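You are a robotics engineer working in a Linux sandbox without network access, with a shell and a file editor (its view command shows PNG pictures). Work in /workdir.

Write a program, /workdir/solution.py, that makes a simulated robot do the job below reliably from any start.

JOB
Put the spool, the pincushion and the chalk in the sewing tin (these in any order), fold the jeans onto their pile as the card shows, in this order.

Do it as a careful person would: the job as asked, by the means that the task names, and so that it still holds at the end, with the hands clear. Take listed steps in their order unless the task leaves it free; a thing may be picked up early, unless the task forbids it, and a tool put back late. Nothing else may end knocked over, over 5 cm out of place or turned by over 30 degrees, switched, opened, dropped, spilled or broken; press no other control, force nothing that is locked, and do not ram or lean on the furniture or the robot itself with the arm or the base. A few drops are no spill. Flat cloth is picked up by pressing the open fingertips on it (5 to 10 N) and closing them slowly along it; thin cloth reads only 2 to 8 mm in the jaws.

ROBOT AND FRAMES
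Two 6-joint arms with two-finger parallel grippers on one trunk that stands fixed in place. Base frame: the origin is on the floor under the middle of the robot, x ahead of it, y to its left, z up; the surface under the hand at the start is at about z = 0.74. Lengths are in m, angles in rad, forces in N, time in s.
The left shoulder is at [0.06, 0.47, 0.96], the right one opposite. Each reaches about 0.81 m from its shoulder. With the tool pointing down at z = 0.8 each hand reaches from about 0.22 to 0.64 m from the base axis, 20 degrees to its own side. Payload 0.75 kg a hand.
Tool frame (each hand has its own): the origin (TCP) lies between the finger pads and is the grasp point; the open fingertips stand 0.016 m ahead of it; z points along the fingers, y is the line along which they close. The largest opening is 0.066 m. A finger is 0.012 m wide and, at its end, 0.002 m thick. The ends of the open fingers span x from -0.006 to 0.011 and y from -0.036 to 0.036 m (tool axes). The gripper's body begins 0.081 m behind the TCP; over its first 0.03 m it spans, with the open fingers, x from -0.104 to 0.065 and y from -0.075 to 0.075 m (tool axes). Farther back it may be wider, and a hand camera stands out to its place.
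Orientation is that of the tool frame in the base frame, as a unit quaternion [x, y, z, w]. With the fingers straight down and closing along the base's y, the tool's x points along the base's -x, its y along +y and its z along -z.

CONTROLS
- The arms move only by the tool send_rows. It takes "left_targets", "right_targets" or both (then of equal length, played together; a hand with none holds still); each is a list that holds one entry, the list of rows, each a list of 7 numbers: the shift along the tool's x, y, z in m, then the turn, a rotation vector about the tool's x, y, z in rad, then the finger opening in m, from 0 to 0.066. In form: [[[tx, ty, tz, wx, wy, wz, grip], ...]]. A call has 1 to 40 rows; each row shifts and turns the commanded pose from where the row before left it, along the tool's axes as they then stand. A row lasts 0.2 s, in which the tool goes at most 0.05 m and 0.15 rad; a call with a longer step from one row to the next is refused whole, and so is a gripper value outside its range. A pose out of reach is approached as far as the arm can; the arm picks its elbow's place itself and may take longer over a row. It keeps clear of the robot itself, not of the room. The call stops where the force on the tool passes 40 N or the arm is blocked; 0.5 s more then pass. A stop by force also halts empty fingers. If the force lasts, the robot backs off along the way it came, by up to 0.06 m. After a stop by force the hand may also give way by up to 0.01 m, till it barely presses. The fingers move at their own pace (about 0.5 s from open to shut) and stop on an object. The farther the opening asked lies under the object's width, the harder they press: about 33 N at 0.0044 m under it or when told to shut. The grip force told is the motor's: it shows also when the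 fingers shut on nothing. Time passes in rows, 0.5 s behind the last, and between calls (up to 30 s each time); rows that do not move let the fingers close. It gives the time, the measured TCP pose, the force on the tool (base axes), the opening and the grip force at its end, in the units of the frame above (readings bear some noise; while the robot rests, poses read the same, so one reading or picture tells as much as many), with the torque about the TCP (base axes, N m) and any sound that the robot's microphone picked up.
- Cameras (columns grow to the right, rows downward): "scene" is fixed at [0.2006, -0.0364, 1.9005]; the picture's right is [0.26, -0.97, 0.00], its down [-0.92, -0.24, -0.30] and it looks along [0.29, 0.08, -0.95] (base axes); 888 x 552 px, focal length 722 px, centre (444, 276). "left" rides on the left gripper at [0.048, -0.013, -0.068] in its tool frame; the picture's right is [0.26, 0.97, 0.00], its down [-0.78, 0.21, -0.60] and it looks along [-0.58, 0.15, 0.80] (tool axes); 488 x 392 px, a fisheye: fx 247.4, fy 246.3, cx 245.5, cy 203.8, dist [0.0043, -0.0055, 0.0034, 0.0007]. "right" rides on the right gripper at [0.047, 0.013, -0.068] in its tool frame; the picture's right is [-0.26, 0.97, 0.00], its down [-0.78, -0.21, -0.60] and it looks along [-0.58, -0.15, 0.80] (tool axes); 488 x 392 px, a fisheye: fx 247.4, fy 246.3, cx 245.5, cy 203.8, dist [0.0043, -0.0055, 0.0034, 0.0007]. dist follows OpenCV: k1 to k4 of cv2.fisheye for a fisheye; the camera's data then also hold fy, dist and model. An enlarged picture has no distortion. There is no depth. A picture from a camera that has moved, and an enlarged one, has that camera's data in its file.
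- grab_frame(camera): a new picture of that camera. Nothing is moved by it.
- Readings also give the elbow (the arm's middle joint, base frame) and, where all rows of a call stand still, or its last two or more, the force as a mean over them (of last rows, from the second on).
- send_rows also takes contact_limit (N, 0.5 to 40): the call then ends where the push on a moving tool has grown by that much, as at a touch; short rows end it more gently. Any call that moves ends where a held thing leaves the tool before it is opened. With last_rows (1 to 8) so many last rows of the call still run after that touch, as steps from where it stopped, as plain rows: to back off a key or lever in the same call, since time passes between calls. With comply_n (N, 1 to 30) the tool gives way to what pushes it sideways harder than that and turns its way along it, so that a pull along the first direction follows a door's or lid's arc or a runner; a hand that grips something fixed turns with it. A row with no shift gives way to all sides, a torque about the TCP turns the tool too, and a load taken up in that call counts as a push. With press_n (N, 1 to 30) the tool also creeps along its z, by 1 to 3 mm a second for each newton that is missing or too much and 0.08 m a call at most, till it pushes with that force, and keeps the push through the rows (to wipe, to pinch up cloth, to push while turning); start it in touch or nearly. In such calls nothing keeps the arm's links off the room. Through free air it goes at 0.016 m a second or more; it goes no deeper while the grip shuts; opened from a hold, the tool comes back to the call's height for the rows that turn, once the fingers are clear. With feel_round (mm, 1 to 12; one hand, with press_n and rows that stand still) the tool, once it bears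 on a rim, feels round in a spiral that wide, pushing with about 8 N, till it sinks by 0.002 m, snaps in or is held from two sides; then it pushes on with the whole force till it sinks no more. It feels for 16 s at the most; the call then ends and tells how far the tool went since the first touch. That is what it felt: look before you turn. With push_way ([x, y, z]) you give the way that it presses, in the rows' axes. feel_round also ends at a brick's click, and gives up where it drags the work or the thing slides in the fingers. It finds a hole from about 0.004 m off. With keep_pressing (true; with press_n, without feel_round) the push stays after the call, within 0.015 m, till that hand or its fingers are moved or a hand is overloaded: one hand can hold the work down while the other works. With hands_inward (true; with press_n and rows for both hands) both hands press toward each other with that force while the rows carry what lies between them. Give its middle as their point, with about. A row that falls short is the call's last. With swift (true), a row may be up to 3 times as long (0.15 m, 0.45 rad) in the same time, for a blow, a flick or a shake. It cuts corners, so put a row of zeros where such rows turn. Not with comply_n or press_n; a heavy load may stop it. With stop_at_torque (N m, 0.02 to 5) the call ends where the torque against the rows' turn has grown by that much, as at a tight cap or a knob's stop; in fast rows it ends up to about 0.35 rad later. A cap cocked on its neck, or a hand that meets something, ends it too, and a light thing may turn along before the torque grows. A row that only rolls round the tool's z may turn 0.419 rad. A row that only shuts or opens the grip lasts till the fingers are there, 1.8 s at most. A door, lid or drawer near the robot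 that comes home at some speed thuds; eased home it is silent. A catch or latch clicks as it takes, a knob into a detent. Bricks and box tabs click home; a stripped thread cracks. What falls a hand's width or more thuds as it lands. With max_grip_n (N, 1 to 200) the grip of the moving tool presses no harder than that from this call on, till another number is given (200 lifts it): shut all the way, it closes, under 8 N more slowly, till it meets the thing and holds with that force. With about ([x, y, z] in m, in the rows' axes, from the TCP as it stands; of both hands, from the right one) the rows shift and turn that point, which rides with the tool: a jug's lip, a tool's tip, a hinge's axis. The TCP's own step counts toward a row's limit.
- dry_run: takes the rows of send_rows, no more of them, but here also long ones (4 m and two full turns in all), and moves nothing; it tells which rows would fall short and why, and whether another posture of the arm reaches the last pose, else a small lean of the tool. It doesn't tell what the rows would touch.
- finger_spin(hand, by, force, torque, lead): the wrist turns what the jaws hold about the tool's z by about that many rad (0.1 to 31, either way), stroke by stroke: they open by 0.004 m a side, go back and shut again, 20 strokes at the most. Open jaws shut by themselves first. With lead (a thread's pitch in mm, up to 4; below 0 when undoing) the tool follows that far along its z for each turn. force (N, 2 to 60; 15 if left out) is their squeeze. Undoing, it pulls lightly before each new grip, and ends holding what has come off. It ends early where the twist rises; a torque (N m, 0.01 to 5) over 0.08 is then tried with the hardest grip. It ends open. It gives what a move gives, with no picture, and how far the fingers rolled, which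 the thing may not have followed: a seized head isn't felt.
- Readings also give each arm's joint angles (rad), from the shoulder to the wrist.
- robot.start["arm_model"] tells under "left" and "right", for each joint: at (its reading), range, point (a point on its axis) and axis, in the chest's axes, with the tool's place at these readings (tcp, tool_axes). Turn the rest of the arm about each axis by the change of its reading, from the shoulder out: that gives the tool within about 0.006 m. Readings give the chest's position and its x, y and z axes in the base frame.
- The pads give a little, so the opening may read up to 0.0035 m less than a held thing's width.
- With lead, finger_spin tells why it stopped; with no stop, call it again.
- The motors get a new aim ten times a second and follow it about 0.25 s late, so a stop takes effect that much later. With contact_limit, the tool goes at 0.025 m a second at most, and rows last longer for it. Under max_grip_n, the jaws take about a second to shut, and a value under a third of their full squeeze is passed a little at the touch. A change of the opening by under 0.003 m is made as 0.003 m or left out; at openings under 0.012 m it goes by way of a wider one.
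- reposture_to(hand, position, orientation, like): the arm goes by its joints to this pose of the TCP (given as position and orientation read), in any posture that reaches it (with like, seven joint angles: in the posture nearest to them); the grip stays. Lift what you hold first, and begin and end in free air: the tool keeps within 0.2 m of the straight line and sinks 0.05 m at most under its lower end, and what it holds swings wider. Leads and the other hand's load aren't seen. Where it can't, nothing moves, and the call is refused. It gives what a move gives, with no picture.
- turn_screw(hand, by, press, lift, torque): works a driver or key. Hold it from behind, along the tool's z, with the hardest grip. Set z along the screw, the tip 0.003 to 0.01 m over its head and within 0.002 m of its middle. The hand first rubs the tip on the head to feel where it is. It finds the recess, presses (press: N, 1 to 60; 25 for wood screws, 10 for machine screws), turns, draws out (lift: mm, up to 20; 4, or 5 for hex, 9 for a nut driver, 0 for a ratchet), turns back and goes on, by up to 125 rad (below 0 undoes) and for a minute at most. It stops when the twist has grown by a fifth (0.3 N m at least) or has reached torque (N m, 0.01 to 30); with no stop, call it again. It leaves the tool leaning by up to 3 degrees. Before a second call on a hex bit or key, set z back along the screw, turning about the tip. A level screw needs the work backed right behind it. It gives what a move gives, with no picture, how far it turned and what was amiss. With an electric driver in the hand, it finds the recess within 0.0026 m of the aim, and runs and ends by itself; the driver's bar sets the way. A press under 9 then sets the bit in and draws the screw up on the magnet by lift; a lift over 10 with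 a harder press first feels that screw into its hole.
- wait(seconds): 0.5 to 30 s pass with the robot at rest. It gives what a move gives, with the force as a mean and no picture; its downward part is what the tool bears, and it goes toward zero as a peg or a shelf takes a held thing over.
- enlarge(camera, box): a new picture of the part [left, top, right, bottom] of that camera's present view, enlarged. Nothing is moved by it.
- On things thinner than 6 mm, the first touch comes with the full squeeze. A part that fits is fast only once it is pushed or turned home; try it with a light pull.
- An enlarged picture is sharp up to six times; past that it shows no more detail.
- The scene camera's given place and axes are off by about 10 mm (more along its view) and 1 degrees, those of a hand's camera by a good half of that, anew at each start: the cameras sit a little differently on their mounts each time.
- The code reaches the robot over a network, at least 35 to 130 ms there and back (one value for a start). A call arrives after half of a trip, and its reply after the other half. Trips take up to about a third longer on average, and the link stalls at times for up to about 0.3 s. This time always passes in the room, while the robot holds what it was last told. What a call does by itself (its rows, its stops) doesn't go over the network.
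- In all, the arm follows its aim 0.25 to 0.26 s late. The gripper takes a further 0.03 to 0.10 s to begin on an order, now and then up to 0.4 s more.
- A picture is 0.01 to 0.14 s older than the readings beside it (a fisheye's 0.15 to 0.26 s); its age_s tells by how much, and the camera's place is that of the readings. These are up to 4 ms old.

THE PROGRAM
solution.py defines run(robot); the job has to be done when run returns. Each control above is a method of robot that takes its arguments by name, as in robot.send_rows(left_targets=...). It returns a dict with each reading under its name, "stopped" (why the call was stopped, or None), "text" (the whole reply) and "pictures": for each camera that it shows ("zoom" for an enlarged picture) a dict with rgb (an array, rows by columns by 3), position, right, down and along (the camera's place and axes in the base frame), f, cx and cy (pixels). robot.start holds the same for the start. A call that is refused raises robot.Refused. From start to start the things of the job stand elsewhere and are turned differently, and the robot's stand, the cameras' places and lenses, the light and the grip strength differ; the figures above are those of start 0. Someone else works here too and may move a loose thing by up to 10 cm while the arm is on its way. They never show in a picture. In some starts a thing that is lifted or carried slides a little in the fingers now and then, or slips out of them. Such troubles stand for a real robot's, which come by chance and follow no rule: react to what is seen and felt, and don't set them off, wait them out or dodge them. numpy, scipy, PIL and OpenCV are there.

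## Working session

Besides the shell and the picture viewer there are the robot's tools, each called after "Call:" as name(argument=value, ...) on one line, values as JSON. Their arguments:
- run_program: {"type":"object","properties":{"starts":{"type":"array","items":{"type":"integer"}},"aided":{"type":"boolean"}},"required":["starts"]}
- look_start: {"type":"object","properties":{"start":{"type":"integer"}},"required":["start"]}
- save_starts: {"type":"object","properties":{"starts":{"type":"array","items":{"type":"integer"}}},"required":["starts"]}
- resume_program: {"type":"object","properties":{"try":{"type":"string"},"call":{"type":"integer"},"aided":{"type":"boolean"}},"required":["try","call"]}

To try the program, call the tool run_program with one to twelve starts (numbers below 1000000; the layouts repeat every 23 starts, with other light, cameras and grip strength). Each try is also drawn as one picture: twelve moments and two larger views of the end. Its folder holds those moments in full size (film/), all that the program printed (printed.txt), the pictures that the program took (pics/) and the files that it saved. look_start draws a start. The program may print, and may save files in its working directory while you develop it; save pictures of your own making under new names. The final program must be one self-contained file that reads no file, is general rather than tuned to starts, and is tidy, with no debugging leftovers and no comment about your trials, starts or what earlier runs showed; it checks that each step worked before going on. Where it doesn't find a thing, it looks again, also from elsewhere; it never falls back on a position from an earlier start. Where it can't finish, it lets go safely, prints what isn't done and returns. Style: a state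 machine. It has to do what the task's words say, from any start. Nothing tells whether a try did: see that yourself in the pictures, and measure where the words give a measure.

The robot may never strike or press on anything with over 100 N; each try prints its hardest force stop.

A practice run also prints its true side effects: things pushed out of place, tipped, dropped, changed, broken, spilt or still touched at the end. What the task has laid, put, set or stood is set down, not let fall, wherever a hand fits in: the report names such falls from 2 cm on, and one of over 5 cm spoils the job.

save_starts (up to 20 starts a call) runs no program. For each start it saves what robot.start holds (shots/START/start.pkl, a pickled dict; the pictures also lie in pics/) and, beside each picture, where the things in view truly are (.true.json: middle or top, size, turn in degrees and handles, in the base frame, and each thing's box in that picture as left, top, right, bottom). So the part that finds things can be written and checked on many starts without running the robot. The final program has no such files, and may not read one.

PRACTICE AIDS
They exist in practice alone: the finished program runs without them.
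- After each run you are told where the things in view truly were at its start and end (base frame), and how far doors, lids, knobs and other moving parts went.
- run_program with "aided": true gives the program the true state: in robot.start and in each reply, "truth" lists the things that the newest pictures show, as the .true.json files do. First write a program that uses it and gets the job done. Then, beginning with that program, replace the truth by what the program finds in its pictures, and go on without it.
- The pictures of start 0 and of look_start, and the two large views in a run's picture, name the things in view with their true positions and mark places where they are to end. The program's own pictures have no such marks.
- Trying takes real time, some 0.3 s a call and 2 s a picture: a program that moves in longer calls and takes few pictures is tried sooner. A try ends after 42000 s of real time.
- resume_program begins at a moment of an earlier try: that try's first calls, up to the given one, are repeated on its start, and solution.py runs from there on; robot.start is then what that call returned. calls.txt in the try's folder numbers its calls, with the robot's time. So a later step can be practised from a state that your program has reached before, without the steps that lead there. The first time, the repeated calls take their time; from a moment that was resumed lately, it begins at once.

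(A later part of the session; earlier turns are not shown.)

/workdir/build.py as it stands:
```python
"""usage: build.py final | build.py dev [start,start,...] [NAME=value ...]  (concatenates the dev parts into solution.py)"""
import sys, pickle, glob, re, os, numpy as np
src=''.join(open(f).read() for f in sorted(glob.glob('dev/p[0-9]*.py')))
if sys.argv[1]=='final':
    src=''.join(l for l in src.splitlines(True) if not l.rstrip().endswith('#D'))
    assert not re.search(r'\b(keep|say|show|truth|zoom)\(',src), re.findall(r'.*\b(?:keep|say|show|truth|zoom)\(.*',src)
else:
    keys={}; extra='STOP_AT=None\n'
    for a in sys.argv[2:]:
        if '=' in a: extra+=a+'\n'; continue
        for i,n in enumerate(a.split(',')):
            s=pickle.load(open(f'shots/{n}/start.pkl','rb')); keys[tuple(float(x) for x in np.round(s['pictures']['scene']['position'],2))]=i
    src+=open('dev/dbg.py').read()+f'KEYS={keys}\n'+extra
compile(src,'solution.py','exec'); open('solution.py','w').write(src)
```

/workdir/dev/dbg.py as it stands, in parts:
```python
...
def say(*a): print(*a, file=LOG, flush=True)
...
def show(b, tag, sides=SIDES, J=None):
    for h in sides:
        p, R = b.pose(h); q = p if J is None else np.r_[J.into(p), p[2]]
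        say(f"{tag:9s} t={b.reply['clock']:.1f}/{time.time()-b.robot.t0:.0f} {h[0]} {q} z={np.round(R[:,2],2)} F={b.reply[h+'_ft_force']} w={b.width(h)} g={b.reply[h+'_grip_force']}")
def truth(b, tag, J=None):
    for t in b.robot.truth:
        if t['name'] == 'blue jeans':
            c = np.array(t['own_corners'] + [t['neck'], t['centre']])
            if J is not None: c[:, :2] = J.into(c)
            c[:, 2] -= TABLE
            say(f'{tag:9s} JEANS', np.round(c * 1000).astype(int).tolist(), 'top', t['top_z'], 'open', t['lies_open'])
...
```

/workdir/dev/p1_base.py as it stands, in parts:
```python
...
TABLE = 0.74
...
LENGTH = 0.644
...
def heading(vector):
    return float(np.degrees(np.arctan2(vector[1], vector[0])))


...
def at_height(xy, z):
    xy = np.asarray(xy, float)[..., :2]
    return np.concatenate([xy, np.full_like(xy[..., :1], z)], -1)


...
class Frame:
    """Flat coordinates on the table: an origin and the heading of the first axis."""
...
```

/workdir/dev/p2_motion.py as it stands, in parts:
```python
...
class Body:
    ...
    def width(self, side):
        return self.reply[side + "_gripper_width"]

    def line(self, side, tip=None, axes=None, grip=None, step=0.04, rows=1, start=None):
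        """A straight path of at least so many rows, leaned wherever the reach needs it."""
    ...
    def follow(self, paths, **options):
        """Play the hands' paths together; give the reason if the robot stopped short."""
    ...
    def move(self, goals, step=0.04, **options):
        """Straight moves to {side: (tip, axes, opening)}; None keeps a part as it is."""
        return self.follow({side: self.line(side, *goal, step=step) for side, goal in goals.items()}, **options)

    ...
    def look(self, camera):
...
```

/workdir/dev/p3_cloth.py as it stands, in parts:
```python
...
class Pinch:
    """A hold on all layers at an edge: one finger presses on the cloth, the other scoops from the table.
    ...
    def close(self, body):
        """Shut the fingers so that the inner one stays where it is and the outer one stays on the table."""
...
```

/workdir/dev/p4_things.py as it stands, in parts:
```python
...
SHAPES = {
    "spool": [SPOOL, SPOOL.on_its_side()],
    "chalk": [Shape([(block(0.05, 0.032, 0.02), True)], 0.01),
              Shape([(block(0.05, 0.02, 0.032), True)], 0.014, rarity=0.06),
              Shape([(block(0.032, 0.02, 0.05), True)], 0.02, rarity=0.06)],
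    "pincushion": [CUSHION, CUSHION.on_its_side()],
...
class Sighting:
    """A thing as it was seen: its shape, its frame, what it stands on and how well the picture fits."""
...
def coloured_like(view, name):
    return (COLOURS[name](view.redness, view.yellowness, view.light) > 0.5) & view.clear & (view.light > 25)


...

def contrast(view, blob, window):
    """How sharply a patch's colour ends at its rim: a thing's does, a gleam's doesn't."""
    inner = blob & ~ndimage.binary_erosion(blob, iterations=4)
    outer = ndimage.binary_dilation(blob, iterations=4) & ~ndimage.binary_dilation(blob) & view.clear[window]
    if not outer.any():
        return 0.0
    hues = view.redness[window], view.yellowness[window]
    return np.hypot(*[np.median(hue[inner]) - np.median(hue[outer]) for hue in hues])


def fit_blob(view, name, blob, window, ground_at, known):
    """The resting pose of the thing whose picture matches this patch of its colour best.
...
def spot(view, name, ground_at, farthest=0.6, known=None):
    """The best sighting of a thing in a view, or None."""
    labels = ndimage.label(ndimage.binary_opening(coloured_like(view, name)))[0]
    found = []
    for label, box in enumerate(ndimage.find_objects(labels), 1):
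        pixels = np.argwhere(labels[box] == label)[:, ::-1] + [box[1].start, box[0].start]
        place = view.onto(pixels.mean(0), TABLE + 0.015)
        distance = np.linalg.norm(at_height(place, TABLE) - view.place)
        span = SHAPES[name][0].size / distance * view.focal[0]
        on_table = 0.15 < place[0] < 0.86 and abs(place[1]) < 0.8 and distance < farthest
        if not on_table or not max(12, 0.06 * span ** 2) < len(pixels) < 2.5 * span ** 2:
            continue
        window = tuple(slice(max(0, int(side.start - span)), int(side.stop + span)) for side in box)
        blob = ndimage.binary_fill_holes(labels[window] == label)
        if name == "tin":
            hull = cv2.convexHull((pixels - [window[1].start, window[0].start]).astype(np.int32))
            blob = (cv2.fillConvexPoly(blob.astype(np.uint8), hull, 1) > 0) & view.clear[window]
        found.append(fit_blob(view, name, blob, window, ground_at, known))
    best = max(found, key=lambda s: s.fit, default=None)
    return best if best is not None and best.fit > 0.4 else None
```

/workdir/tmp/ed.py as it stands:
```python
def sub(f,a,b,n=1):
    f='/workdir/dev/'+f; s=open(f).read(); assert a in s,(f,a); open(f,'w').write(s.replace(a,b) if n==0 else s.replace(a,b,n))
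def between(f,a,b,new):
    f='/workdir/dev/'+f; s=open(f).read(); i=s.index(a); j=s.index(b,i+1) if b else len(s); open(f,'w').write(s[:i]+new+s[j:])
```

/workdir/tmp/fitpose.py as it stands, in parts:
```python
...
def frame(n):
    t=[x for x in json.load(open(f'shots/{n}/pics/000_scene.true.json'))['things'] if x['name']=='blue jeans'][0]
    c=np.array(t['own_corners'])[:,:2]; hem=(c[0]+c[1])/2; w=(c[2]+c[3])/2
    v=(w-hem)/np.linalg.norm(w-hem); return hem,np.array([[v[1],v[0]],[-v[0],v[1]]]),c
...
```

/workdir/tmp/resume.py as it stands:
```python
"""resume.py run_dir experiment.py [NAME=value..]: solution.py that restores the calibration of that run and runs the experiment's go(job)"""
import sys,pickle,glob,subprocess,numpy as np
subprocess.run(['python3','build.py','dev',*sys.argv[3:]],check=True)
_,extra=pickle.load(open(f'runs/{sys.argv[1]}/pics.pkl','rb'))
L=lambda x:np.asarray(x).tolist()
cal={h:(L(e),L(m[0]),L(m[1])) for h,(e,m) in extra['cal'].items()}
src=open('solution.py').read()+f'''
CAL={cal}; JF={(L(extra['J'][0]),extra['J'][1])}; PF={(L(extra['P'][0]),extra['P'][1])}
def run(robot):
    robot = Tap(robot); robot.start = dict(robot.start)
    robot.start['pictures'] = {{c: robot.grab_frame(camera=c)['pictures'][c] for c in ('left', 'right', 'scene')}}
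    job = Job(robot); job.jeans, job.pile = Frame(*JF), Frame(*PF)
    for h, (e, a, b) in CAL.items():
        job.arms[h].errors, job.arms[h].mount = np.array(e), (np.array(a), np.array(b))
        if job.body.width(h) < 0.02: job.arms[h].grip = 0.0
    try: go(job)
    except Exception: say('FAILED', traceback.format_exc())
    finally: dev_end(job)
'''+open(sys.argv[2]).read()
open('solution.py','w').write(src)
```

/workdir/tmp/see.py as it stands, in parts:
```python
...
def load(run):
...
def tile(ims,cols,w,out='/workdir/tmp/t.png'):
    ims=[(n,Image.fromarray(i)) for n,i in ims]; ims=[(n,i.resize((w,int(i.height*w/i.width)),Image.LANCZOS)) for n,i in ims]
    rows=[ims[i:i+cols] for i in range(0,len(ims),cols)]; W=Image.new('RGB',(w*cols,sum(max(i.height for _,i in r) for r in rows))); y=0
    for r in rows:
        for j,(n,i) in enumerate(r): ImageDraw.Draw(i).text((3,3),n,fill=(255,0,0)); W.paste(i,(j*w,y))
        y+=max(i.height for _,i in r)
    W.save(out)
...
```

```bash
cd /workdir && tail -20 runs/020_start21/log.txt | cut -c1-200; for s in 2 9 10; do echo == $s; awk '/== .* chalk/{p=1} /== .* (spool|pincushion)/{p=0} p' runs/020_start$s/log.txt | cut -c1-170; done; grep -h "slot\|^END\|touched\|   aim \[.*\]$" runs/020_start{2,9}/log.txt | cut -c1-400
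```

```text
   no chalk
   no pincushion
== choose_thing spool t=58
== approach_thing chalk t=58
FAILED Traceback (most recent call last):
  File "solution.py", line 1757, in run
    job.run()
    ~~~~~~~^^
  File "solution.py", line 1155, in run
    state = state()
  File "solution.py", line 1284, in approach_thing
    grasp = self.plan_grasp()
  File "solution.py", line 1278, in plan_grasp
    return Grasp(self.arms[side], self.seen[self.name], self.obstacles(but=self.name), least_lean)
  File "solution.py", line 1069, in __init__
    if FORCE_SKEW and not thing.shape.is_round: _, self.yaw, self.lean, skew = min(c for c in choices if abs(c[3]) == FORCE_SKEW)  #D
                                                                               ~~~^^^^^^^^^^^^^^^^^^^^^^^^^^^^^^^^^^^^^^^^^^^^^^^
ValueError: min() iterable argument is empty

END ['chalk', 'pincushion', 'jeans'] {'find the spread jeans': 1, 'get all three things into the tin': 2, 'take hold of the spool': 1, 'bring the spool over the tin': 1, 'put the spool in the tin': 1,
== 2
== approach_thing chalk t=62
hover     t=66.1/82 l [0.6895 0.3191 0.8215] z=[ 0.43 -0.2  -0.88] F=[-11.9, 2.8, 0.6] w=0.0654 g=0.0
   no chalk
   saw chalk [0.71  0.309] yaw 16 g 0.740 fit 0.76 shape 0 err [ 3. -2.] dyaw 20 true z 0.75 tilt 0
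== choose_thing chalk t=69
== approach_thing chalk t=69
hover     t=72.8/89 l [0.6861 0.3171 0.8187] z=[ 0.45 -0.12 -0.88] F=[-11.9, 2.8, 0.9] w=0.0654 g=0.1
   saw chalk [0.709 0.309] yaw -3 g 0.740 fit 0.71 shape 0 err [ 2. -2.] dyaw 1 true z 0.75 tilt 0
== take_thing chalk t=73
down      t=75.5/91 l [0.712  0.3071 0.7433] z=[ 0.39 -0.26 -0.88] F=[-13.0, 2.1, 4.0] w=0.0654 g=0.0
   aim [0.7117 0.3075 0.744 ] yaw -33 lean 28 width 0.037 blocked False
settled   t=75.5/91 l [0.712  0.3071 0.7433] z=[ 0.39 -0.26 -0.88] F=[-13.0, 2.1, 4.0] w=0.0654 g=0.0
shut      t=78.3/94 l [0.7123 0.3077 0.7419] z=[ 0.39 -0.26 -0.88] F=[-13.3, 2.0, 2.1] w=0.0338 g=11.7
   saw chalk [0.709 0.309] yaw -3 g 0.740 fit 0.71 shape 0 err [ 3. -4.] dyaw 21 true z 0.75 tilt 0
== stow_thing chalk t=78
carried   t=82.9/99 l [0.3187 0.4188 0.8368] z=[ 0.43 -0.   -0.9 ] F=[6.4, -0.3, -1.9] w=0.0325 g=11.6
   saw tin [0.383 0.418] yaw 180 g 0.740 fit 0.98 shape 0 err [ 3. -2.] dyaw -0 true z 0.757 tilt 0
   slot -0.052 -0.011 0.011 0.014 [('spool', array([0.061 , 0.0009]))]
lowered   t=86.0/104 l [0.375  0.4194 0.7969] z=[ 0.44  0.   -0.9 ] F=[6.5, 0.3, -1.9] w=0.0325 g=11.2
lowered   t=87.2/105 l [0.3772 0.4179 0.7598] z=[ 0.44 -0.   -0.9 ] F=[-1.8, 0.0, 3.0] w=0.0325 g=11.3
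lowered   t=90.5/109 l [0.3951 0.4188 0.7551] z=[ 0.44 -0.   -0.9 ] F=[5.9, -1.7, -4.2] w=0.0325 g=11.0
touched   t=93.1/112 l [0.3987 0.4184 0.748 ] z=[ 0.46 -0.   -0.89] F=[0.4, -0.4, 2.7] w=0.0322 g=9.4
   aim [0.3976 0.4179 0.7459]
   true {'name': 'chalk', 'centre': [0.391, 0.419, 0.754], 'size': [0.05, 0.032, 0.02], 'yaw': 4.0, 'tilt': 0, 'foot_top_z': [0.744, 0.764]}
== check_tin chalk t=96
   saw tin [0.383 0.421] yaw -0 g 0.740 fit 0.97 shape 0 err [ 3. -2.] dyaw -0 true z 0.757 tilt 0
   saw spool [0.445 0.421] yaw 0 g 0.744 fit 0.80 shape 0 err [ 5. -1.] dyaw -76 true z 0.764 tilt 0
   saw chalk [0.394 0.419] yaw 3 g 0.744 fit 0.97 shape 0 err [ 3. -3.] dyaw -1 true z 0.754 tilt 0
   no pincushion
== choose_thing chalk t=100
== 9
== approach_thing chalk t=33
hover     t=38.2/50 l [0.5694 0.401  0.8162] z=[-0.  0. -1.] F=[-7.3, 1.0, 1.4] w=0.066 g=0.1
   saw chalk [0.59  0.429] yaw 74 g 0.740 fit 0.93 shape 0 err [3. 2.] dyaw -2 true z 0.75 tilt 0
== take_thing chalk t=38
down      t=40.6/52 l [0.5886 0.4287 0.7418] z=[-0.01  0.   -1.  ] F=[-2.1, 1.0, 2.3] w=0.066 g=0.1
   aim [0.5896 0.4289 0.744 ] yaw 59 lean 0 width 0.033 blocked False
settled   t=40.6/52 l [0.5886 0.4287 0.7418] z=[-0.01  0.   -1.  ] F=[-2.1, 1.0, 2.3] w=0.066 g=0.1
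shut      t=44.1/55 l [0.5884 0.4269 0.7397] z=[-0.01 -0.   -1.  ] F=[-5.7, 0.9, 3.0] w=0.0347 g=10.1
   saw chalk [0.59  0.429] yaw 74 g 0.740 fit 0.93 shape 0 err [5. 1.] dyaw 1 true z 0.75 tilt 0
== stow_thing chalk t=44
carried   t=50.2/62 l [0.4581 0.461  0.841 ] z=[-0.01  0.   -1.  ] F=[7.3, 0.7, -1.5] w=0.0347 g=9.9
   saw tin [0.455 0.425] yaw 84 g 0.740 fit 0.98 shape 0 err [1. 2.] dyaw -0 true z 0.757 tilt 0
   slot -0.054 0.029 0.051 0.054 []
lowered   t=53.1/67 l [0.4523 0.3979 0.7911] z=[ 0. -0. -1.] F=[-6.2, 1.7, 1.9] w=0.0347 g=9.5
lowered   t=56.2/70 l [0.4525 0.3975 0.756 ] z=[-0.  0. -1.] F=[-0.7, 0.4, -3.3] w=0.0347 g=9.7
lowered   t=58.1/73 l [0.4484 0.3771 0.7575] z=[-0.  0. -1.] F=[6.5, -2.0, -5.0] w=0.0347 g=10.0
touched   t=61.2/76 l [0.4514 0.3765 0.7433] z=[ 0.01 -0.   -1.  ] F=[-0.4, 0.6, 12.9] w=0.032 g=9.6
   aim [0.4494 0.3768 0.7437]
   true {'name': 'chalk', 'centre': [0.449, 0.378, 0.754], 'size': [0.05, 0.032, 0.02], 'yaw': -92.0, 'tilt': 0, 'foot_top_z': [0.744, 0.764]}
== check_tin chalk t=65
   saw tin [0.454 0.425] yaw 83 g 0.740 fit 0.98 shape 0 err [1. 2.] dyaw -1 true z 0.757 tilt 0
   no spool
   saw chalk [0.448 0.376] yaw 89 g 0.744 fit 0.92 shape 0 err [ 1. -2.] dyaw 2 true z 0.754 tilt 0
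   no pincushion
== choose_thing chalk t=68
== 10
== approach_thing chalk t=54
hover     t=57.1/72 l [0.5447 0.4305 0.8192] z=[-0.  0. -1.] F=[-4.8, 0.8, 2.4] w=0.0656 g=0.1
   saw chalk [0.564 0.452] yaw 76 g 0.740 fit 0.92 shape 0 err [2. 0.] dyaw -2 true z 0.75 tilt 0
== take_thing chalk t=57
down      t=61.2/75 l [0.5622 0.4519 0.7412] z=[-0.01 -0.   -1.  ] F=[1.1, 0.6, 2.8] w=0.0656 g=0.1
   aim [0.5642 0.4525 0.744 ] yaw 46 lean 0 width 0.037 blocked False
settled   t=63.1/77 l [0.5624 0.4517 0.742 ] z=[-0.01  0.   -1.  ] F=[0.2, -0.2, -4.8] w=0.0656 g=0.1
shut      t=66.5/81 l [0.5647 0.4527 0.7447] z=[-0.  0. -1.] F=[8.5, -0.9, -0.4] w=0.0332 g=9.8
   saw chalk [0.564 0.452] yaw 76 g 0.740 fit 0.92 shape 0 err [2. 0.] dyaw 21 true z 0.75 tilt 0
== stow_thing chalk t=66
carried   t=69.8/84 l [0.3506 0.4702 0.8449] z=[ 0.03  0.   -1.  ] F=[6.7, 0.0, -1.9] w=0.0332 g=9.8
   saw tin [0.381 0.47 ] yaw 0 g 0.740 fit 0.97 shape 0 err [ 1. -0.] dyaw 0 true z 0.757 tilt 0
   slot -0.052 -0.012 0.01 0.013 [('spool', array([ 0.0601, -0.0005]))]
lowered   t=71.5/87 l [0.369  0.4706 0.7966] z=[-0. -0. -1.] F=[-5.3, 0.3, 2.2] w=0.0332 g=9.8
lowered   t=73.6/90 l [0.369  0.4695 0.7574] z=[-0. -0. -1.] F=[2.8, -0.1, 1.0] w=0.0332 g=9.2
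lowered   t=74.5/91 l [0.3912 0.4701 0.7597] z=[-0.01 -0.   -1.  ] F=[-4.8, 0.4, 0.9] w=0.0332 g=9.9
touched   t=77.1/94 l [0.3933 0.4704 0.7462] z=[-0.  0. -1.] F=[-5.2, 0.4, 7.6] w=0.032 g=9.8
   aim [0.3917 0.4697 0.7487]
   true {'name': 'chalk', 'centre': [0.39, 0.471, 0.754], 'size': [0.05, 0.032, 0.02], 'yaw': -176.0, 'tilt': 0, 'foot_top_z': [0.744, 0.764]}
== check_tin chalk t=80
   saw tin [0.382 0.469] yaw 0 g 0.740 fit 0.97 shape 0 err [ 2. -1.] dyaw 0 true z 0.757 tilt 0
   saw spool [0.441 0.47 ] yaw 0 g 0.744 fit 0.84 shape 0 err [3. 0.] dyaw -90 true z 0.764 tilt 0
   saw chalk [0.392 0.47 ] yaw 4 g 0.744 fit 0.96 shape 0 err [ 2. -1.] dyaw -0 true z 0.754 tilt 0
   no pincushion
== choose_thing chalk t=82
   slot -0.065 0.04 0.062 0.065 []
touched   t=56.5/72 l [0.4464 0.4187 0.7478] z=[ 0. -0. -1.] F=[-6.2, -1.2, 6.5] w=0.0325 g=12.4
   aim [0.4451 0.418  0.7484]
   slot -0.052 -0.011 0.011 0.014 [('spool', array([0.061 , 0.0009]))]
touched   t=93.1/112 l [0.3987 0.4184 0.748 ] z=[ 0.46 -0.   -0.89] F=[0.4, -0.4, 2.7] w=0.0322 g=9.4
   aim [0.3976 0.4179 0.7459]
touched   t=122.0/143 r [ 0.4229 -0.0017  0.7451] z=[ 0.15  0.2  -0.97] F=[-3.3, -4.2, 8.7] w=0.0471 g=9.7
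   aim [ 0.4226 -0.0034  0.7458]
   slot -0.058 -0.049 -0.049 -0.039 [('spool', array([0.0618, 0.0001])), ('chalk', array([ 0.0109, -0.0022]))]
touched   t=151.3/177 l [0.3388 0.4221 0.7554] z=[ 0.08  0.   -1.  ] F=[-6.5, 0.8, 9.2] w=0.0468 g=10.7
   aim [0.336  0.4214 0.7488]
   slot -0.058 -0.057 -0.057 -0.039 [('spool', array([0.0618, 0.0001])), ('chalk', array([ 0.0109, -0.0022]))]
touched   t=160.1/189 l [0.3271 0.4217 0.7543] z=[ 0.07  0.   -1.  ] F=[2.0, 0.1, 9.7] w=0.0468 g=11.1
   aim [0.328  0.4214 0.7488]
END ['jeans'] {'find the spread jeans': 1, 'get all three things into the tin': 4, 'take hold of the spool': 1, 'bring the spool over the tin': 1, 'put the spool in the tin': 1, 'take hold of the chalk': 2, 'find the chalk': 1, 'bring the chalk over the tin': 1, 'put the chalk in the tin': 1, 'take hold of the pincushion': 2, 'pass the pincushion to the left hand': 1, 'bring the pincushion over th
   slot -0.054 0.029 0.051 0.054 []
touched   t=61.2/76 l [0.4514 0.3765 0.7433] z=[ 0.01 -0.   -1.  ] F=[-0.4, 0.6, 12.9] w=0.032 g=9.6
   aim [0.4494 0.3768 0.7437]
   slot -0.065 -0.019 0.003 0.006 [('chalk', array([0.0495, 0.0003]))]
touched   t=92.8/111 l [0.4558 0.4094 0.7469] z=[-0.03 -0.44 -0.9 ] F=[-3.4, 2.4, 11.0] w=0.0326 g=9.5
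   aim [0.4521 0.4095 0.7469]
touched   t=120.0/142 r [ 0.4009 -0.0356  0.7422] z=[ 0.08  0.11 -0.99] F=[-1.6, -2.2, 8.7] w=0.0469 g=10.1
   aim [ 0.4019 -0.0364  0.7439]
   slot -0.058 -0.049 -0.049 -0.04 [('spool', array([0.0013, 0.0037])), ('chalk', array([0.0505, 0.0041]))]
touched   t=152.5/179 l [0.4603 0.4713 0.7447] z=[-0.   -0.17 -0.99] F=[-7.7, 0.1, 13.1] w=0.0473 g=10.2
   aim [0.454  0.4712 0.7439]
END ['jeans'] {'find the spread jeans': 1, 'get all three things into the tin': 4, 'take hold of the chalk': 1, 'bring the chalk over the tin': 1, 'put the chalk in the tin': 1, 'take hold of the spool': 1, 'bring the spool over the tin': 1, 'put the spool in the tin': 1, 'take hold of the pincushion': 2, 'pass the pincushion to the left hand': 1, 'bring the pincushion over the tin': 1, 'put the p
```

```bash
cd /workdir && cat tmp/see.py | head -30; python3 tmp/see.py 3 600 "020/2:hover#1,hover#2,search"
```

```text
"""see.py cols width run:tag[,tag..] ...   tag@z -> orthophoto in the jeans frame"""
import sys,pickle,glob
exec(open('/workdir/dev/p1_base.py').read())
from PIL import Image, ImageDraw
def load(run):
    P,extra=pickle.load(open(glob.glob(f'/workdir/runs/{run}*/pics.pkl' if '_' not in run else f'/workdir/runs/{run}/pics.pkl')[0],'rb')); out={}
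    for tag,d in P:
        pic=dict(rgb=d['rgb'],position=d['place'],right=d['axes'][:,0],down=d['axes'][:,1],along=d['axes'][:,2],f=d['focal'][0],fy=d['focal'][1],cx=d['centre'][0]+.5,cy=d['centre'][1]+.5)
        if d['fisheye'] is not None: pic.update(model='fisheye',dist=d['fisheye'])
        v=View(pic); v.clear=np.unpackbits(d['clear'])[:v.light.size].reshape(v.light.shape).astype(bool); v.joints=d['joints']
        k=tag;i=1
        while k in out: i+=1;k=f'{tag}#{i}'
        out[k]=v
    return out,extra
def ortho(v,J,z,box=(-0.23,0.05,-0.04,0.69),res=0.001):
    U,V=np.meshgrid(np.arange(box[1],box[0],-res),np.arange(box[3],box[2],-res),indexing='ij')
    u=v.project(at_height(J.out(np.stack([U,V],-1)),z)).astype(np.float32)
    return cv2.remap(v.rgb,u[...,0],u[...,1],cv2.INTER_CUBIC)
def tile(ims,cols,w,out='/workdir/tmp/t.png'):
    ims=[(n,Image.fromarray(i)) for n,i in ims]; ims=[(n,i.resize((w,int(i.height*w/i.width)),Image.LANCZOS)) for n,i in ims]
    rows=[ims[i:i+cols] for i in range(0,len(ims),cols)]; W=Image.new('RGB',(w*cols,sum(max(i.height for _,i in r) for r in rows))); y=0
    for r in rows:
        for j,(n,i) in enumerate(r): ImageDraw.Draw(i).text((3,3),n,fill=(255,0,0)); W.paste(i,(j*w,y))
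        y+=max(i.height for _,i in r)
    W.save(out)
if __name__=='__main__':
    ims=[]
    for a in sys.argv[3:]:
        runs,tags=a.split(':'); num,starts=runs.split('/')
        for s in starts.split(','):
```

View /workdir/tmp/t.png

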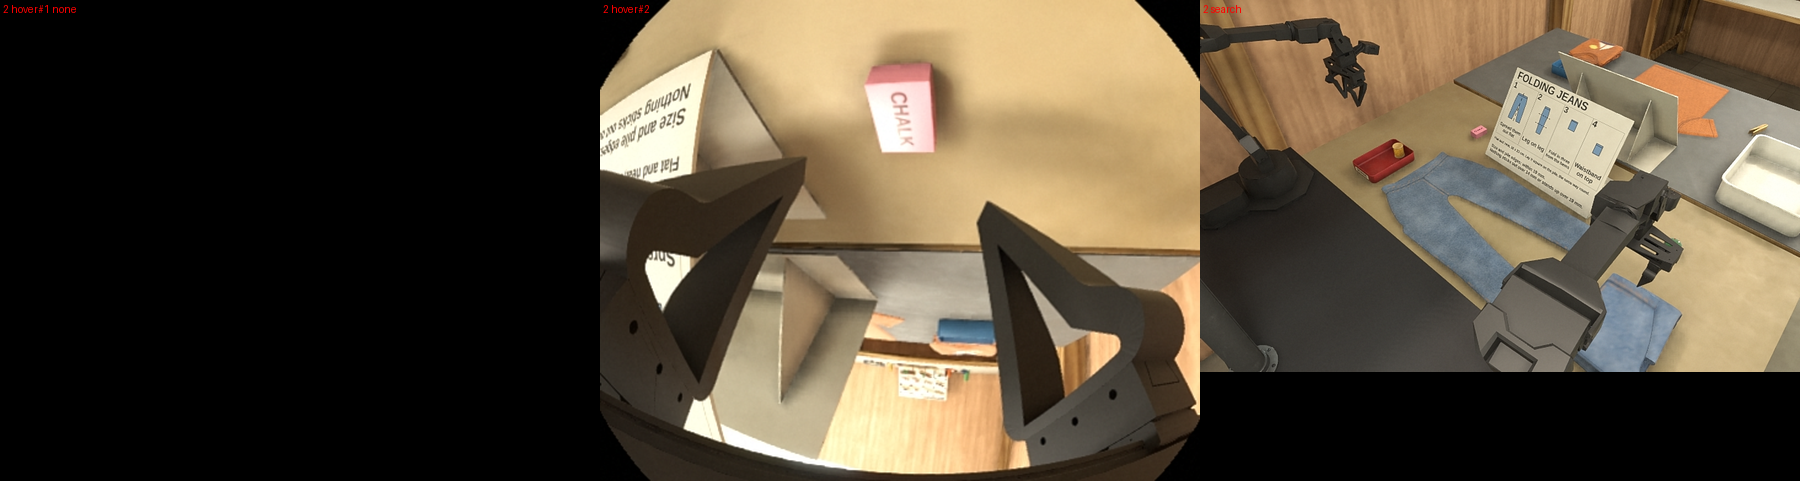

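```bash
cd /workdir && cat > tmp/glare.py <<'E'
import sys; sys.argv=['x']; __name__='m'
exec(open('/workdir/tmp/see.py').read()); exec(open('/workdir/dev/p4_things.py').read())
V,_=load('020_start2'); v=V['hover#2']
print(v.rgb.shape)
for r in range(56,130,8): print(r,[tuple(int(x) for x in v.smooth[r,c]) for c in range(222,276,8)])
m=coloured_like(v,'chalk')
tile([('a',v.rgb),('m',(np.dstack([m]*3)*255).astype(np.uint8)),('b',V['hover#3'].rgb),('m',(np.dstack([coloured_like(V['hover#3'],'chalk')]*3)*255).astype(np.uint8))],4,480)
E
python3 tmp/glare.py; cat tmp/spot.py | head -40
```

```text
(392, 488, 3)
56 [(183, 113, 104), (195, 117, 112), (200, 119, 116), (199, 120, 115), (203, 122, 118), (205, 123, 118), (122, 79, 59)]
64 [(221, 133, 129), (221, 133, 128), (222, 133, 128), (225, 135, 130), (226, 137, 132), (227, 139, 134), (121, 72, 55)]
72 [(254, 234, 230), (254, 236, 231), (254, 233, 229), (254, 229, 225), (254, 223, 219), (254, 219, 217), (136, 76, 62)]
80 [(253, 248, 242), (254, 246, 240), (225, 183, 175), (245, 209, 204), (254, 229, 226), (254, 223, 220), (153, 88, 78)]
88 [(254, 253, 249), (254, 254, 252), (251, 240, 232), (235, 200, 191), (254, 232, 228), (254, 223, 220), (175, 108, 98)]
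96 [(236, 216, 197), (254, 254, 254), (254, 252, 249), (245, 223, 213), (254, 238, 233), (254, 223, 219), (201, 130, 122)]
104 [(187, 154, 115), (254, 254, 254), (254, 254, 254), (248, 225, 214), (254, 235, 229), (254, 223, 220), (234, 165, 161)]
112 [(189, 158, 113), (254, 254, 254), (254, 254, 254), (247, 227, 215), (249, 224, 217), (254, 222, 218), (245, 185, 180)]
120 [(191, 161, 114), (254, 251, 246), (254, 254, 253), (254, 254, 251), (254, 238, 232), (254, 221, 217), (250, 196, 190)]
128 [(187, 156, 110), (190, 159, 112), (189, 155, 109), (191, 158, 110), (193, 160, 111), (197, 164, 114), (200, 168, 116)]
import sys,time; names=sys.argv[1].split(','); sys.argv=['x']; exec(open('/workdir/tmp/see.py').read().split("if __name__")[0]); exec(open('/workdir/tmp/gaps.py').read().split("if __name__")[0].replace("dev/p1","/workdir/dev/p1")); exec(open('/workdir/dev/p4_things.py').read())
np.set_printoptions(precision=1,suppress=True,linewidth=200)
for name in names:
  rows=[]; t0=time.time(); n=0
  for run in sorted(glob.glob('runs/011_start*')):
    s=int(run.split('start')[1]); vs,_=load(run[5:]); T=truth(s)['sewing tin' if name=='tin' else name]; out=[]
    for k,v in vs.items():
        if not k.startswith('cal'): continue
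        f=spot(v,name,lambda *a:TABLE); n+=1
        if f is None: continue
        e=(f.place-T['centre'][:2])*1000; d=np.linalg.norm(v.place-T['centre']); dy=wrap(f.frame.yaw-T['yaw']+(90 if name=='tin' else 0),180) if not f.shape.is_round else 0
        rows.append((np.hypot(*e),f.fit,d,SHAPES[name].index(f.shape),abs(dy))); out.append((f.fit,f'{k[3:]} f{f.fit:.2f} d{d:.2f} s{rows[-1][3]} e{e[0]:.0f},{e[1]:.0f},{dy:.0f}'))
    out.sort(reverse=True); print(name,s,len(out),' | '.join(o[1] for o in out[:2]+out[2:][-1:]))
  r=np.array(rows); print('  err',np.percentile(r[:,0],[50,90,100]),'time',(time.time()-t0)/n)
```

View /workdir/tmp/t.png

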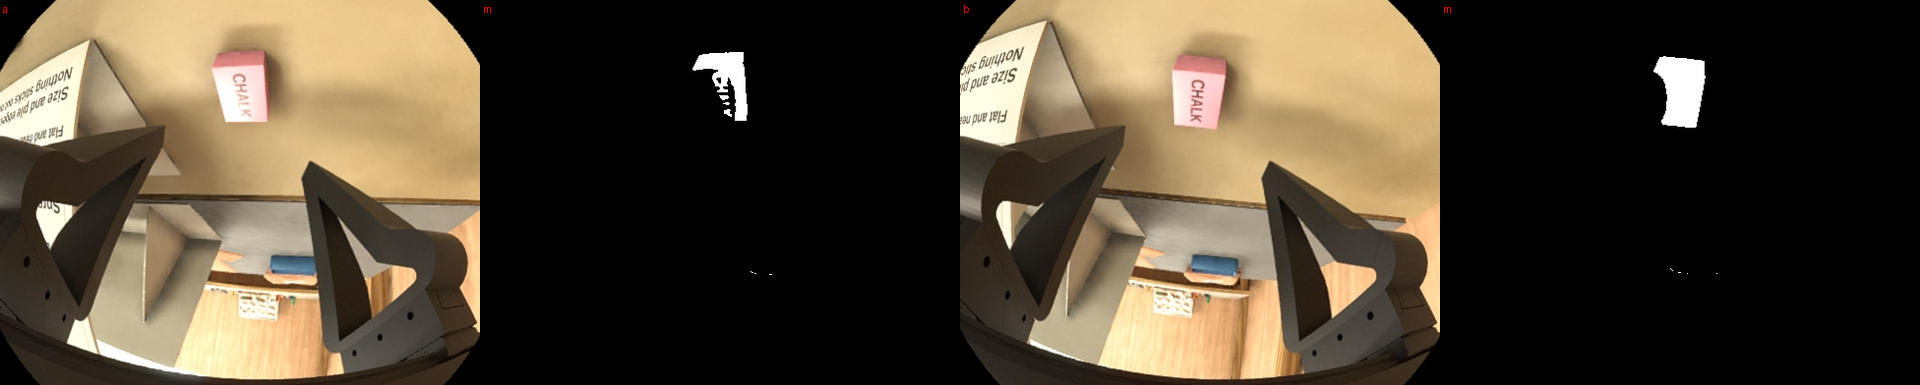

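```bash
cd /workdir && cp dev/p4_things.py tmp/p4_old.py && python3 - <<'E'
import sys; sys.path.insert(0,'tmp')
from ed import *
sub('p4_things.py','''        found.append(fit_blob(view, name, blob, window, ground_at, known))
''','''        found.append(fit_blob(view, name, blob, window, ground_at, known))
        whole = with_glare(view, blob, window)
        if whole.sum() > 1.1 * blob.sum():
            found.append(fit_blob(view, name, whole, window, ground_at, known))
''')
sub('p4_things.py','''def contrast(view, blob, window):''','''def with_glare(view, blob, window):
    """A patch of colour together with the white glare that adjoins it."""
    glare = (view.light[window] > 215) & (view.yellowness[window] < 0.04) & view.clear[window]
    return ndimage.binary_fill_holes(ndimage.binary_propagation(blob, mask=blob | glare))


def contrast(view, blob, window):''')
E
cat > tmp/cmp.py <<'E'
import sys; sys.argv=['x']; __name__='m'
exec(open('/workdir/tmp/see.py').read()); exec(open('/workdir/dev/p4_things.py').read())
O=dict(globals()); exec(open('/workdir/tmp/p4_old.py').read(),O)
import os
def job(run):
    out=[]; n=0
    V,_=load(os.path.basename(run))
    for k,v in V.items():
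        if not k.startswith(('cal','hover','check','search','tin')): continue
        for name in ('chalk','spool','pincushion','tin'):
            far=2.0 if k.startswith('search') else 0.6
            a=O['spot'](v,name,lambda *a:TABLE,far); b=spot(v,name,lambda *a:TABLE,far); n+=1
            d=lambda s:None if s is None else (np.round(s.place,3).tolist(),round(s.frame.yaw%180),round(float(s.fit),2))
            if d(a)!=d(b): out.append(f'{os.path.basename(run)} {k} {name} {d(a)} -> {d(b)}')
    return out,n
import multiprocessing as mp, sys as S
S.modules['m']=type(S)('m'); S.modules['m'].job=job
runs=[r for r in sorted(glob.glob('/workdir/runs/01[459]_*')+glob.glob('/workdir/runs/020_*')) if os.path.exists(r+'/pics.pkl')]
with mp.get_context('fork').Pool(os.cpu_count()) as p:
    N=0
    for out,n in p.imap(job,runs):
        N+=n
        for o in out: print(o)
print(N)
E
nproc; time OMP_NUM_THREADS=1 python3 tmp/cmp.py
```

```text
2
014_start0 check#2 chalk ([0.574, 0.414], 127, 0.74) -> ([0.576, 0.413], 125, 0.86)
014_start16 tin chalk ([0.624, 0.492], 28, 0.49) -> ([0.602, 0.49], 33, 0.88)
014_start3 cal6l chalk ([0.593, 0.545], 116, 0.56) -> ([0.599, 0.545], 128, 0.83)
014_start7 tin chalk ([0.594, 0.478], 175, 0.87) -> ([0.621, 0.476], 3, 0.96)
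015_start12 hover chalk ([0.678, 0.414], 34, 0.46) -> ([0.683, 0.414], 76, 0.84)
015_start12 hover#2 chalk ([0.689, 0.407], 171, 0.61) -> ([0.688, 0.398], 150, 0.87)
015_start12 hover#3 chalk ([0.686, 0.411], 10, 0.55) -> ([0.688, 0.401], 154, 0.87)
015_start13 check#2 chalk ([0.638, 0.36], 164, 0.4) -> ([0.637, 0.36], 161, 0.81)
015_start15 cal2l chalk ([0.677, 0.336], 71, 0.65) -> ([0.678, 0.335], 76, 0.82)
015_start15 check#2 chalk ([0.671, 0.332], 81, 0.4) -> ([0.677, 0.332], 68, 0.69)
015_start15 check#4 chalk ([0.673, 0.33], 61, 0.41) -> ([0.677, 0.332], 77, 0.79)
015_start18 check#3 chalk ([0.603, 0.331], 3, 0.71) -> ([0.603, 0.329], 178, 0.84)
015_start2 cal2l chalk None -> ([0.71, 0.304], 162, 0.73)
019_start100 cal0l chalk ([0.618, 0.356], 170, 0.73) -> ([0.618, 0.355], 170, 0.8)
019_start100 cal2l chalk None -> ([0.616, 0.356], 167, 0.85)
019_start100 cal8l chalk ([0.615, 0.355], 0, 0.71) -> ([0.618, 0.356], 2, 0.83)
019_start100 check chalk ([0.6, 0.342], 64, 0.41) -> ([0.616, 0.352], 170, 0.78)
019_start100 check#3 chalk None -> ([0.614, 0.35], 168, 0.85)
019_start100 hover#2 chalk ([0.615, 0.359], 175, 0.79) -> ([0.616, 0.358], 174, 0.9)
019_start104 check#2 chalk ([0.68, 0.41], 75, 0.7) -> ([0.677, 0.411], 71, 0.79)
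019_start104 hover chalk ([0.687, 0.397], 157, 0.7) -> ([0.686, 0.395], 150, 0.88)
019_start104 check#4 chalk ([0.678, 0.413], 75, 0.7) -> ([0.682, 0.41], 81, 0.81)
019_start105 cal0l chalk ([0.631, 0.359], 165, 0.57) -> ([0.631, 0.359], 165, 0.85)
019_start105 cal2l chalk None -> ([0.631, 0.361], 159, 0.88)
019_start105 cal6l chalk ([0.63, 0.362], 125, 0.59) -> ([0.635, 0.363], 174, 0.84)
019_start105 cal8l chalk ([0.629, 0.359], 131, 0.73) -> ([0.632, 0.36], 161, 0.85)
019_start105 check#2 chalk None -> ([0.634, 0.36], 161, 0.89)
019_start107 cal2l chalk ([0.677, 0.337], 72, 0.42) -> ([0.679, 0.335], 74, 0.82)
020_start2 cal2l chalk None -> ([0.71, 0.305], 165, 0.73)
020_start2 hover#2 chalk None -> ([0.708, 0.31], 172, 0.87)
020_start2 hover#3 chalk ([0.709, 0.309], 177, 0.71) -> ([0.709, 0.31], 177, 0.89)
5460
real	2m59.888s
user	5m46.490s
sys	0m3.396s
```

```bash
cd /workdir && cat > tmp/x2.py <<'E'
def go(job):
    b = job.body; job.seen['tin'] = Sighting('tin', SHAPES['tin'][0], Frame((0.454, 0.425), 84), TABLE)
    hem, waist = job.ends = np.array([0.2537, -0.3486]), np.array([0.3621, 0.2888])
    strip = Frame(waist, heading(waist - hem) - heading((0.072, LENGTH)))
    hold = Pinch(job.arms['right'], hem, strip.yaw + 90, 0.038, 16, thickness=0.012)
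    hold.opening = b.width('right'); job.arms['right'].grip = 0.0
    for _ in range(3):
        b.follow({'right': b.line('right', grip=hold.opening, rows=4)}, press_n=10, max_grip_n=200); show(b, 'press', ['right'])
        stopped = b.follow({'right': hold.close(b)}, press_n=10); show(b, 'pinch', ['right']); say(hold.held)
        if not stopped: break
        hold.opening = b.width('right') if b.width('right') > hold.thickness else 0.0
    b.move({"right": (at_height(hold.held + 0.01 * strip.axes[:, 1], TABLE + 0.06),)}, step=0.03); show(b, 'lift', ['right']); b.look('right'); truth(b, 'lift', job.jeans)
E
python3 tmp/resume.py 019_start101 tmp/x2.py
```

```text
(no output)
```

Call:
resume_program(try="019_start101", call=158, aided=true)

```text
start 101: the program ran to its end; ended at 207 s after 7 calls; force stops 1, the hardest at 48 N; side effects: kid jeans is still touched; picture: runs/021_start101/film.png
truly, at the start (base frame, m): spool middle [0.719, 0.279, 0.76], turned 6.0 degrees; sewing tin top [0.454, 0.423, 0.744], turned 174.0 degrees; pincushion middle [0.664, -0.418, 0.757], turned 123.0 degrees; chalk middle [0.587, 0.427, 0.75], turned 76.0 degrees; blue jeans middle [0.402, -0.038, 0.744], its own corners (two of the hem, then the upper outer ends) [[0.201, -0.349, 0.749], [0.576, -0.365, 0.749], [0.543, 0.281, 0.748], [0.292, 0.291, 0.751]], the middle of its top edge [0.415, 0.287, 0.742], 100% lying open; sewing tin middle [0.454, 0.423, 0.757], turned 174.0 degrees
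truly, at the end (base frame, m): spool middle [0.45, 0.392, 0.764], turned -72.0 degrees; sewing tin top [0.451, 0.422, 0.744], turned 174.0 degrees; pincushion middle [0.453, 0.458, 0.761], turned 118.0 degrees; chalk middle [0.447, 0.356, 0.754], turned -6.0 degrees; blue jeans middle [0.3, -0.03, 0.752], its own corners (two of the hem, then the upper outer ends) [[0.21, -0.329, 0.797], [0.211, -0.317, 0.815], [0.303, 0.288, 0.769], [0.295, 0.292, 0.749]], the middle of its top edge [0.417, 0.286, 0.749], 50% lying open; sewing tin middle [0.451, 0.422, 0.757], turned 174.0 degrees; folded jeans middle [0.377, -0.541, 0.753], turned -73.0 degrees; folded jeans middle [0.388, -0.543, 0.779], turned -70.0 degrees
```

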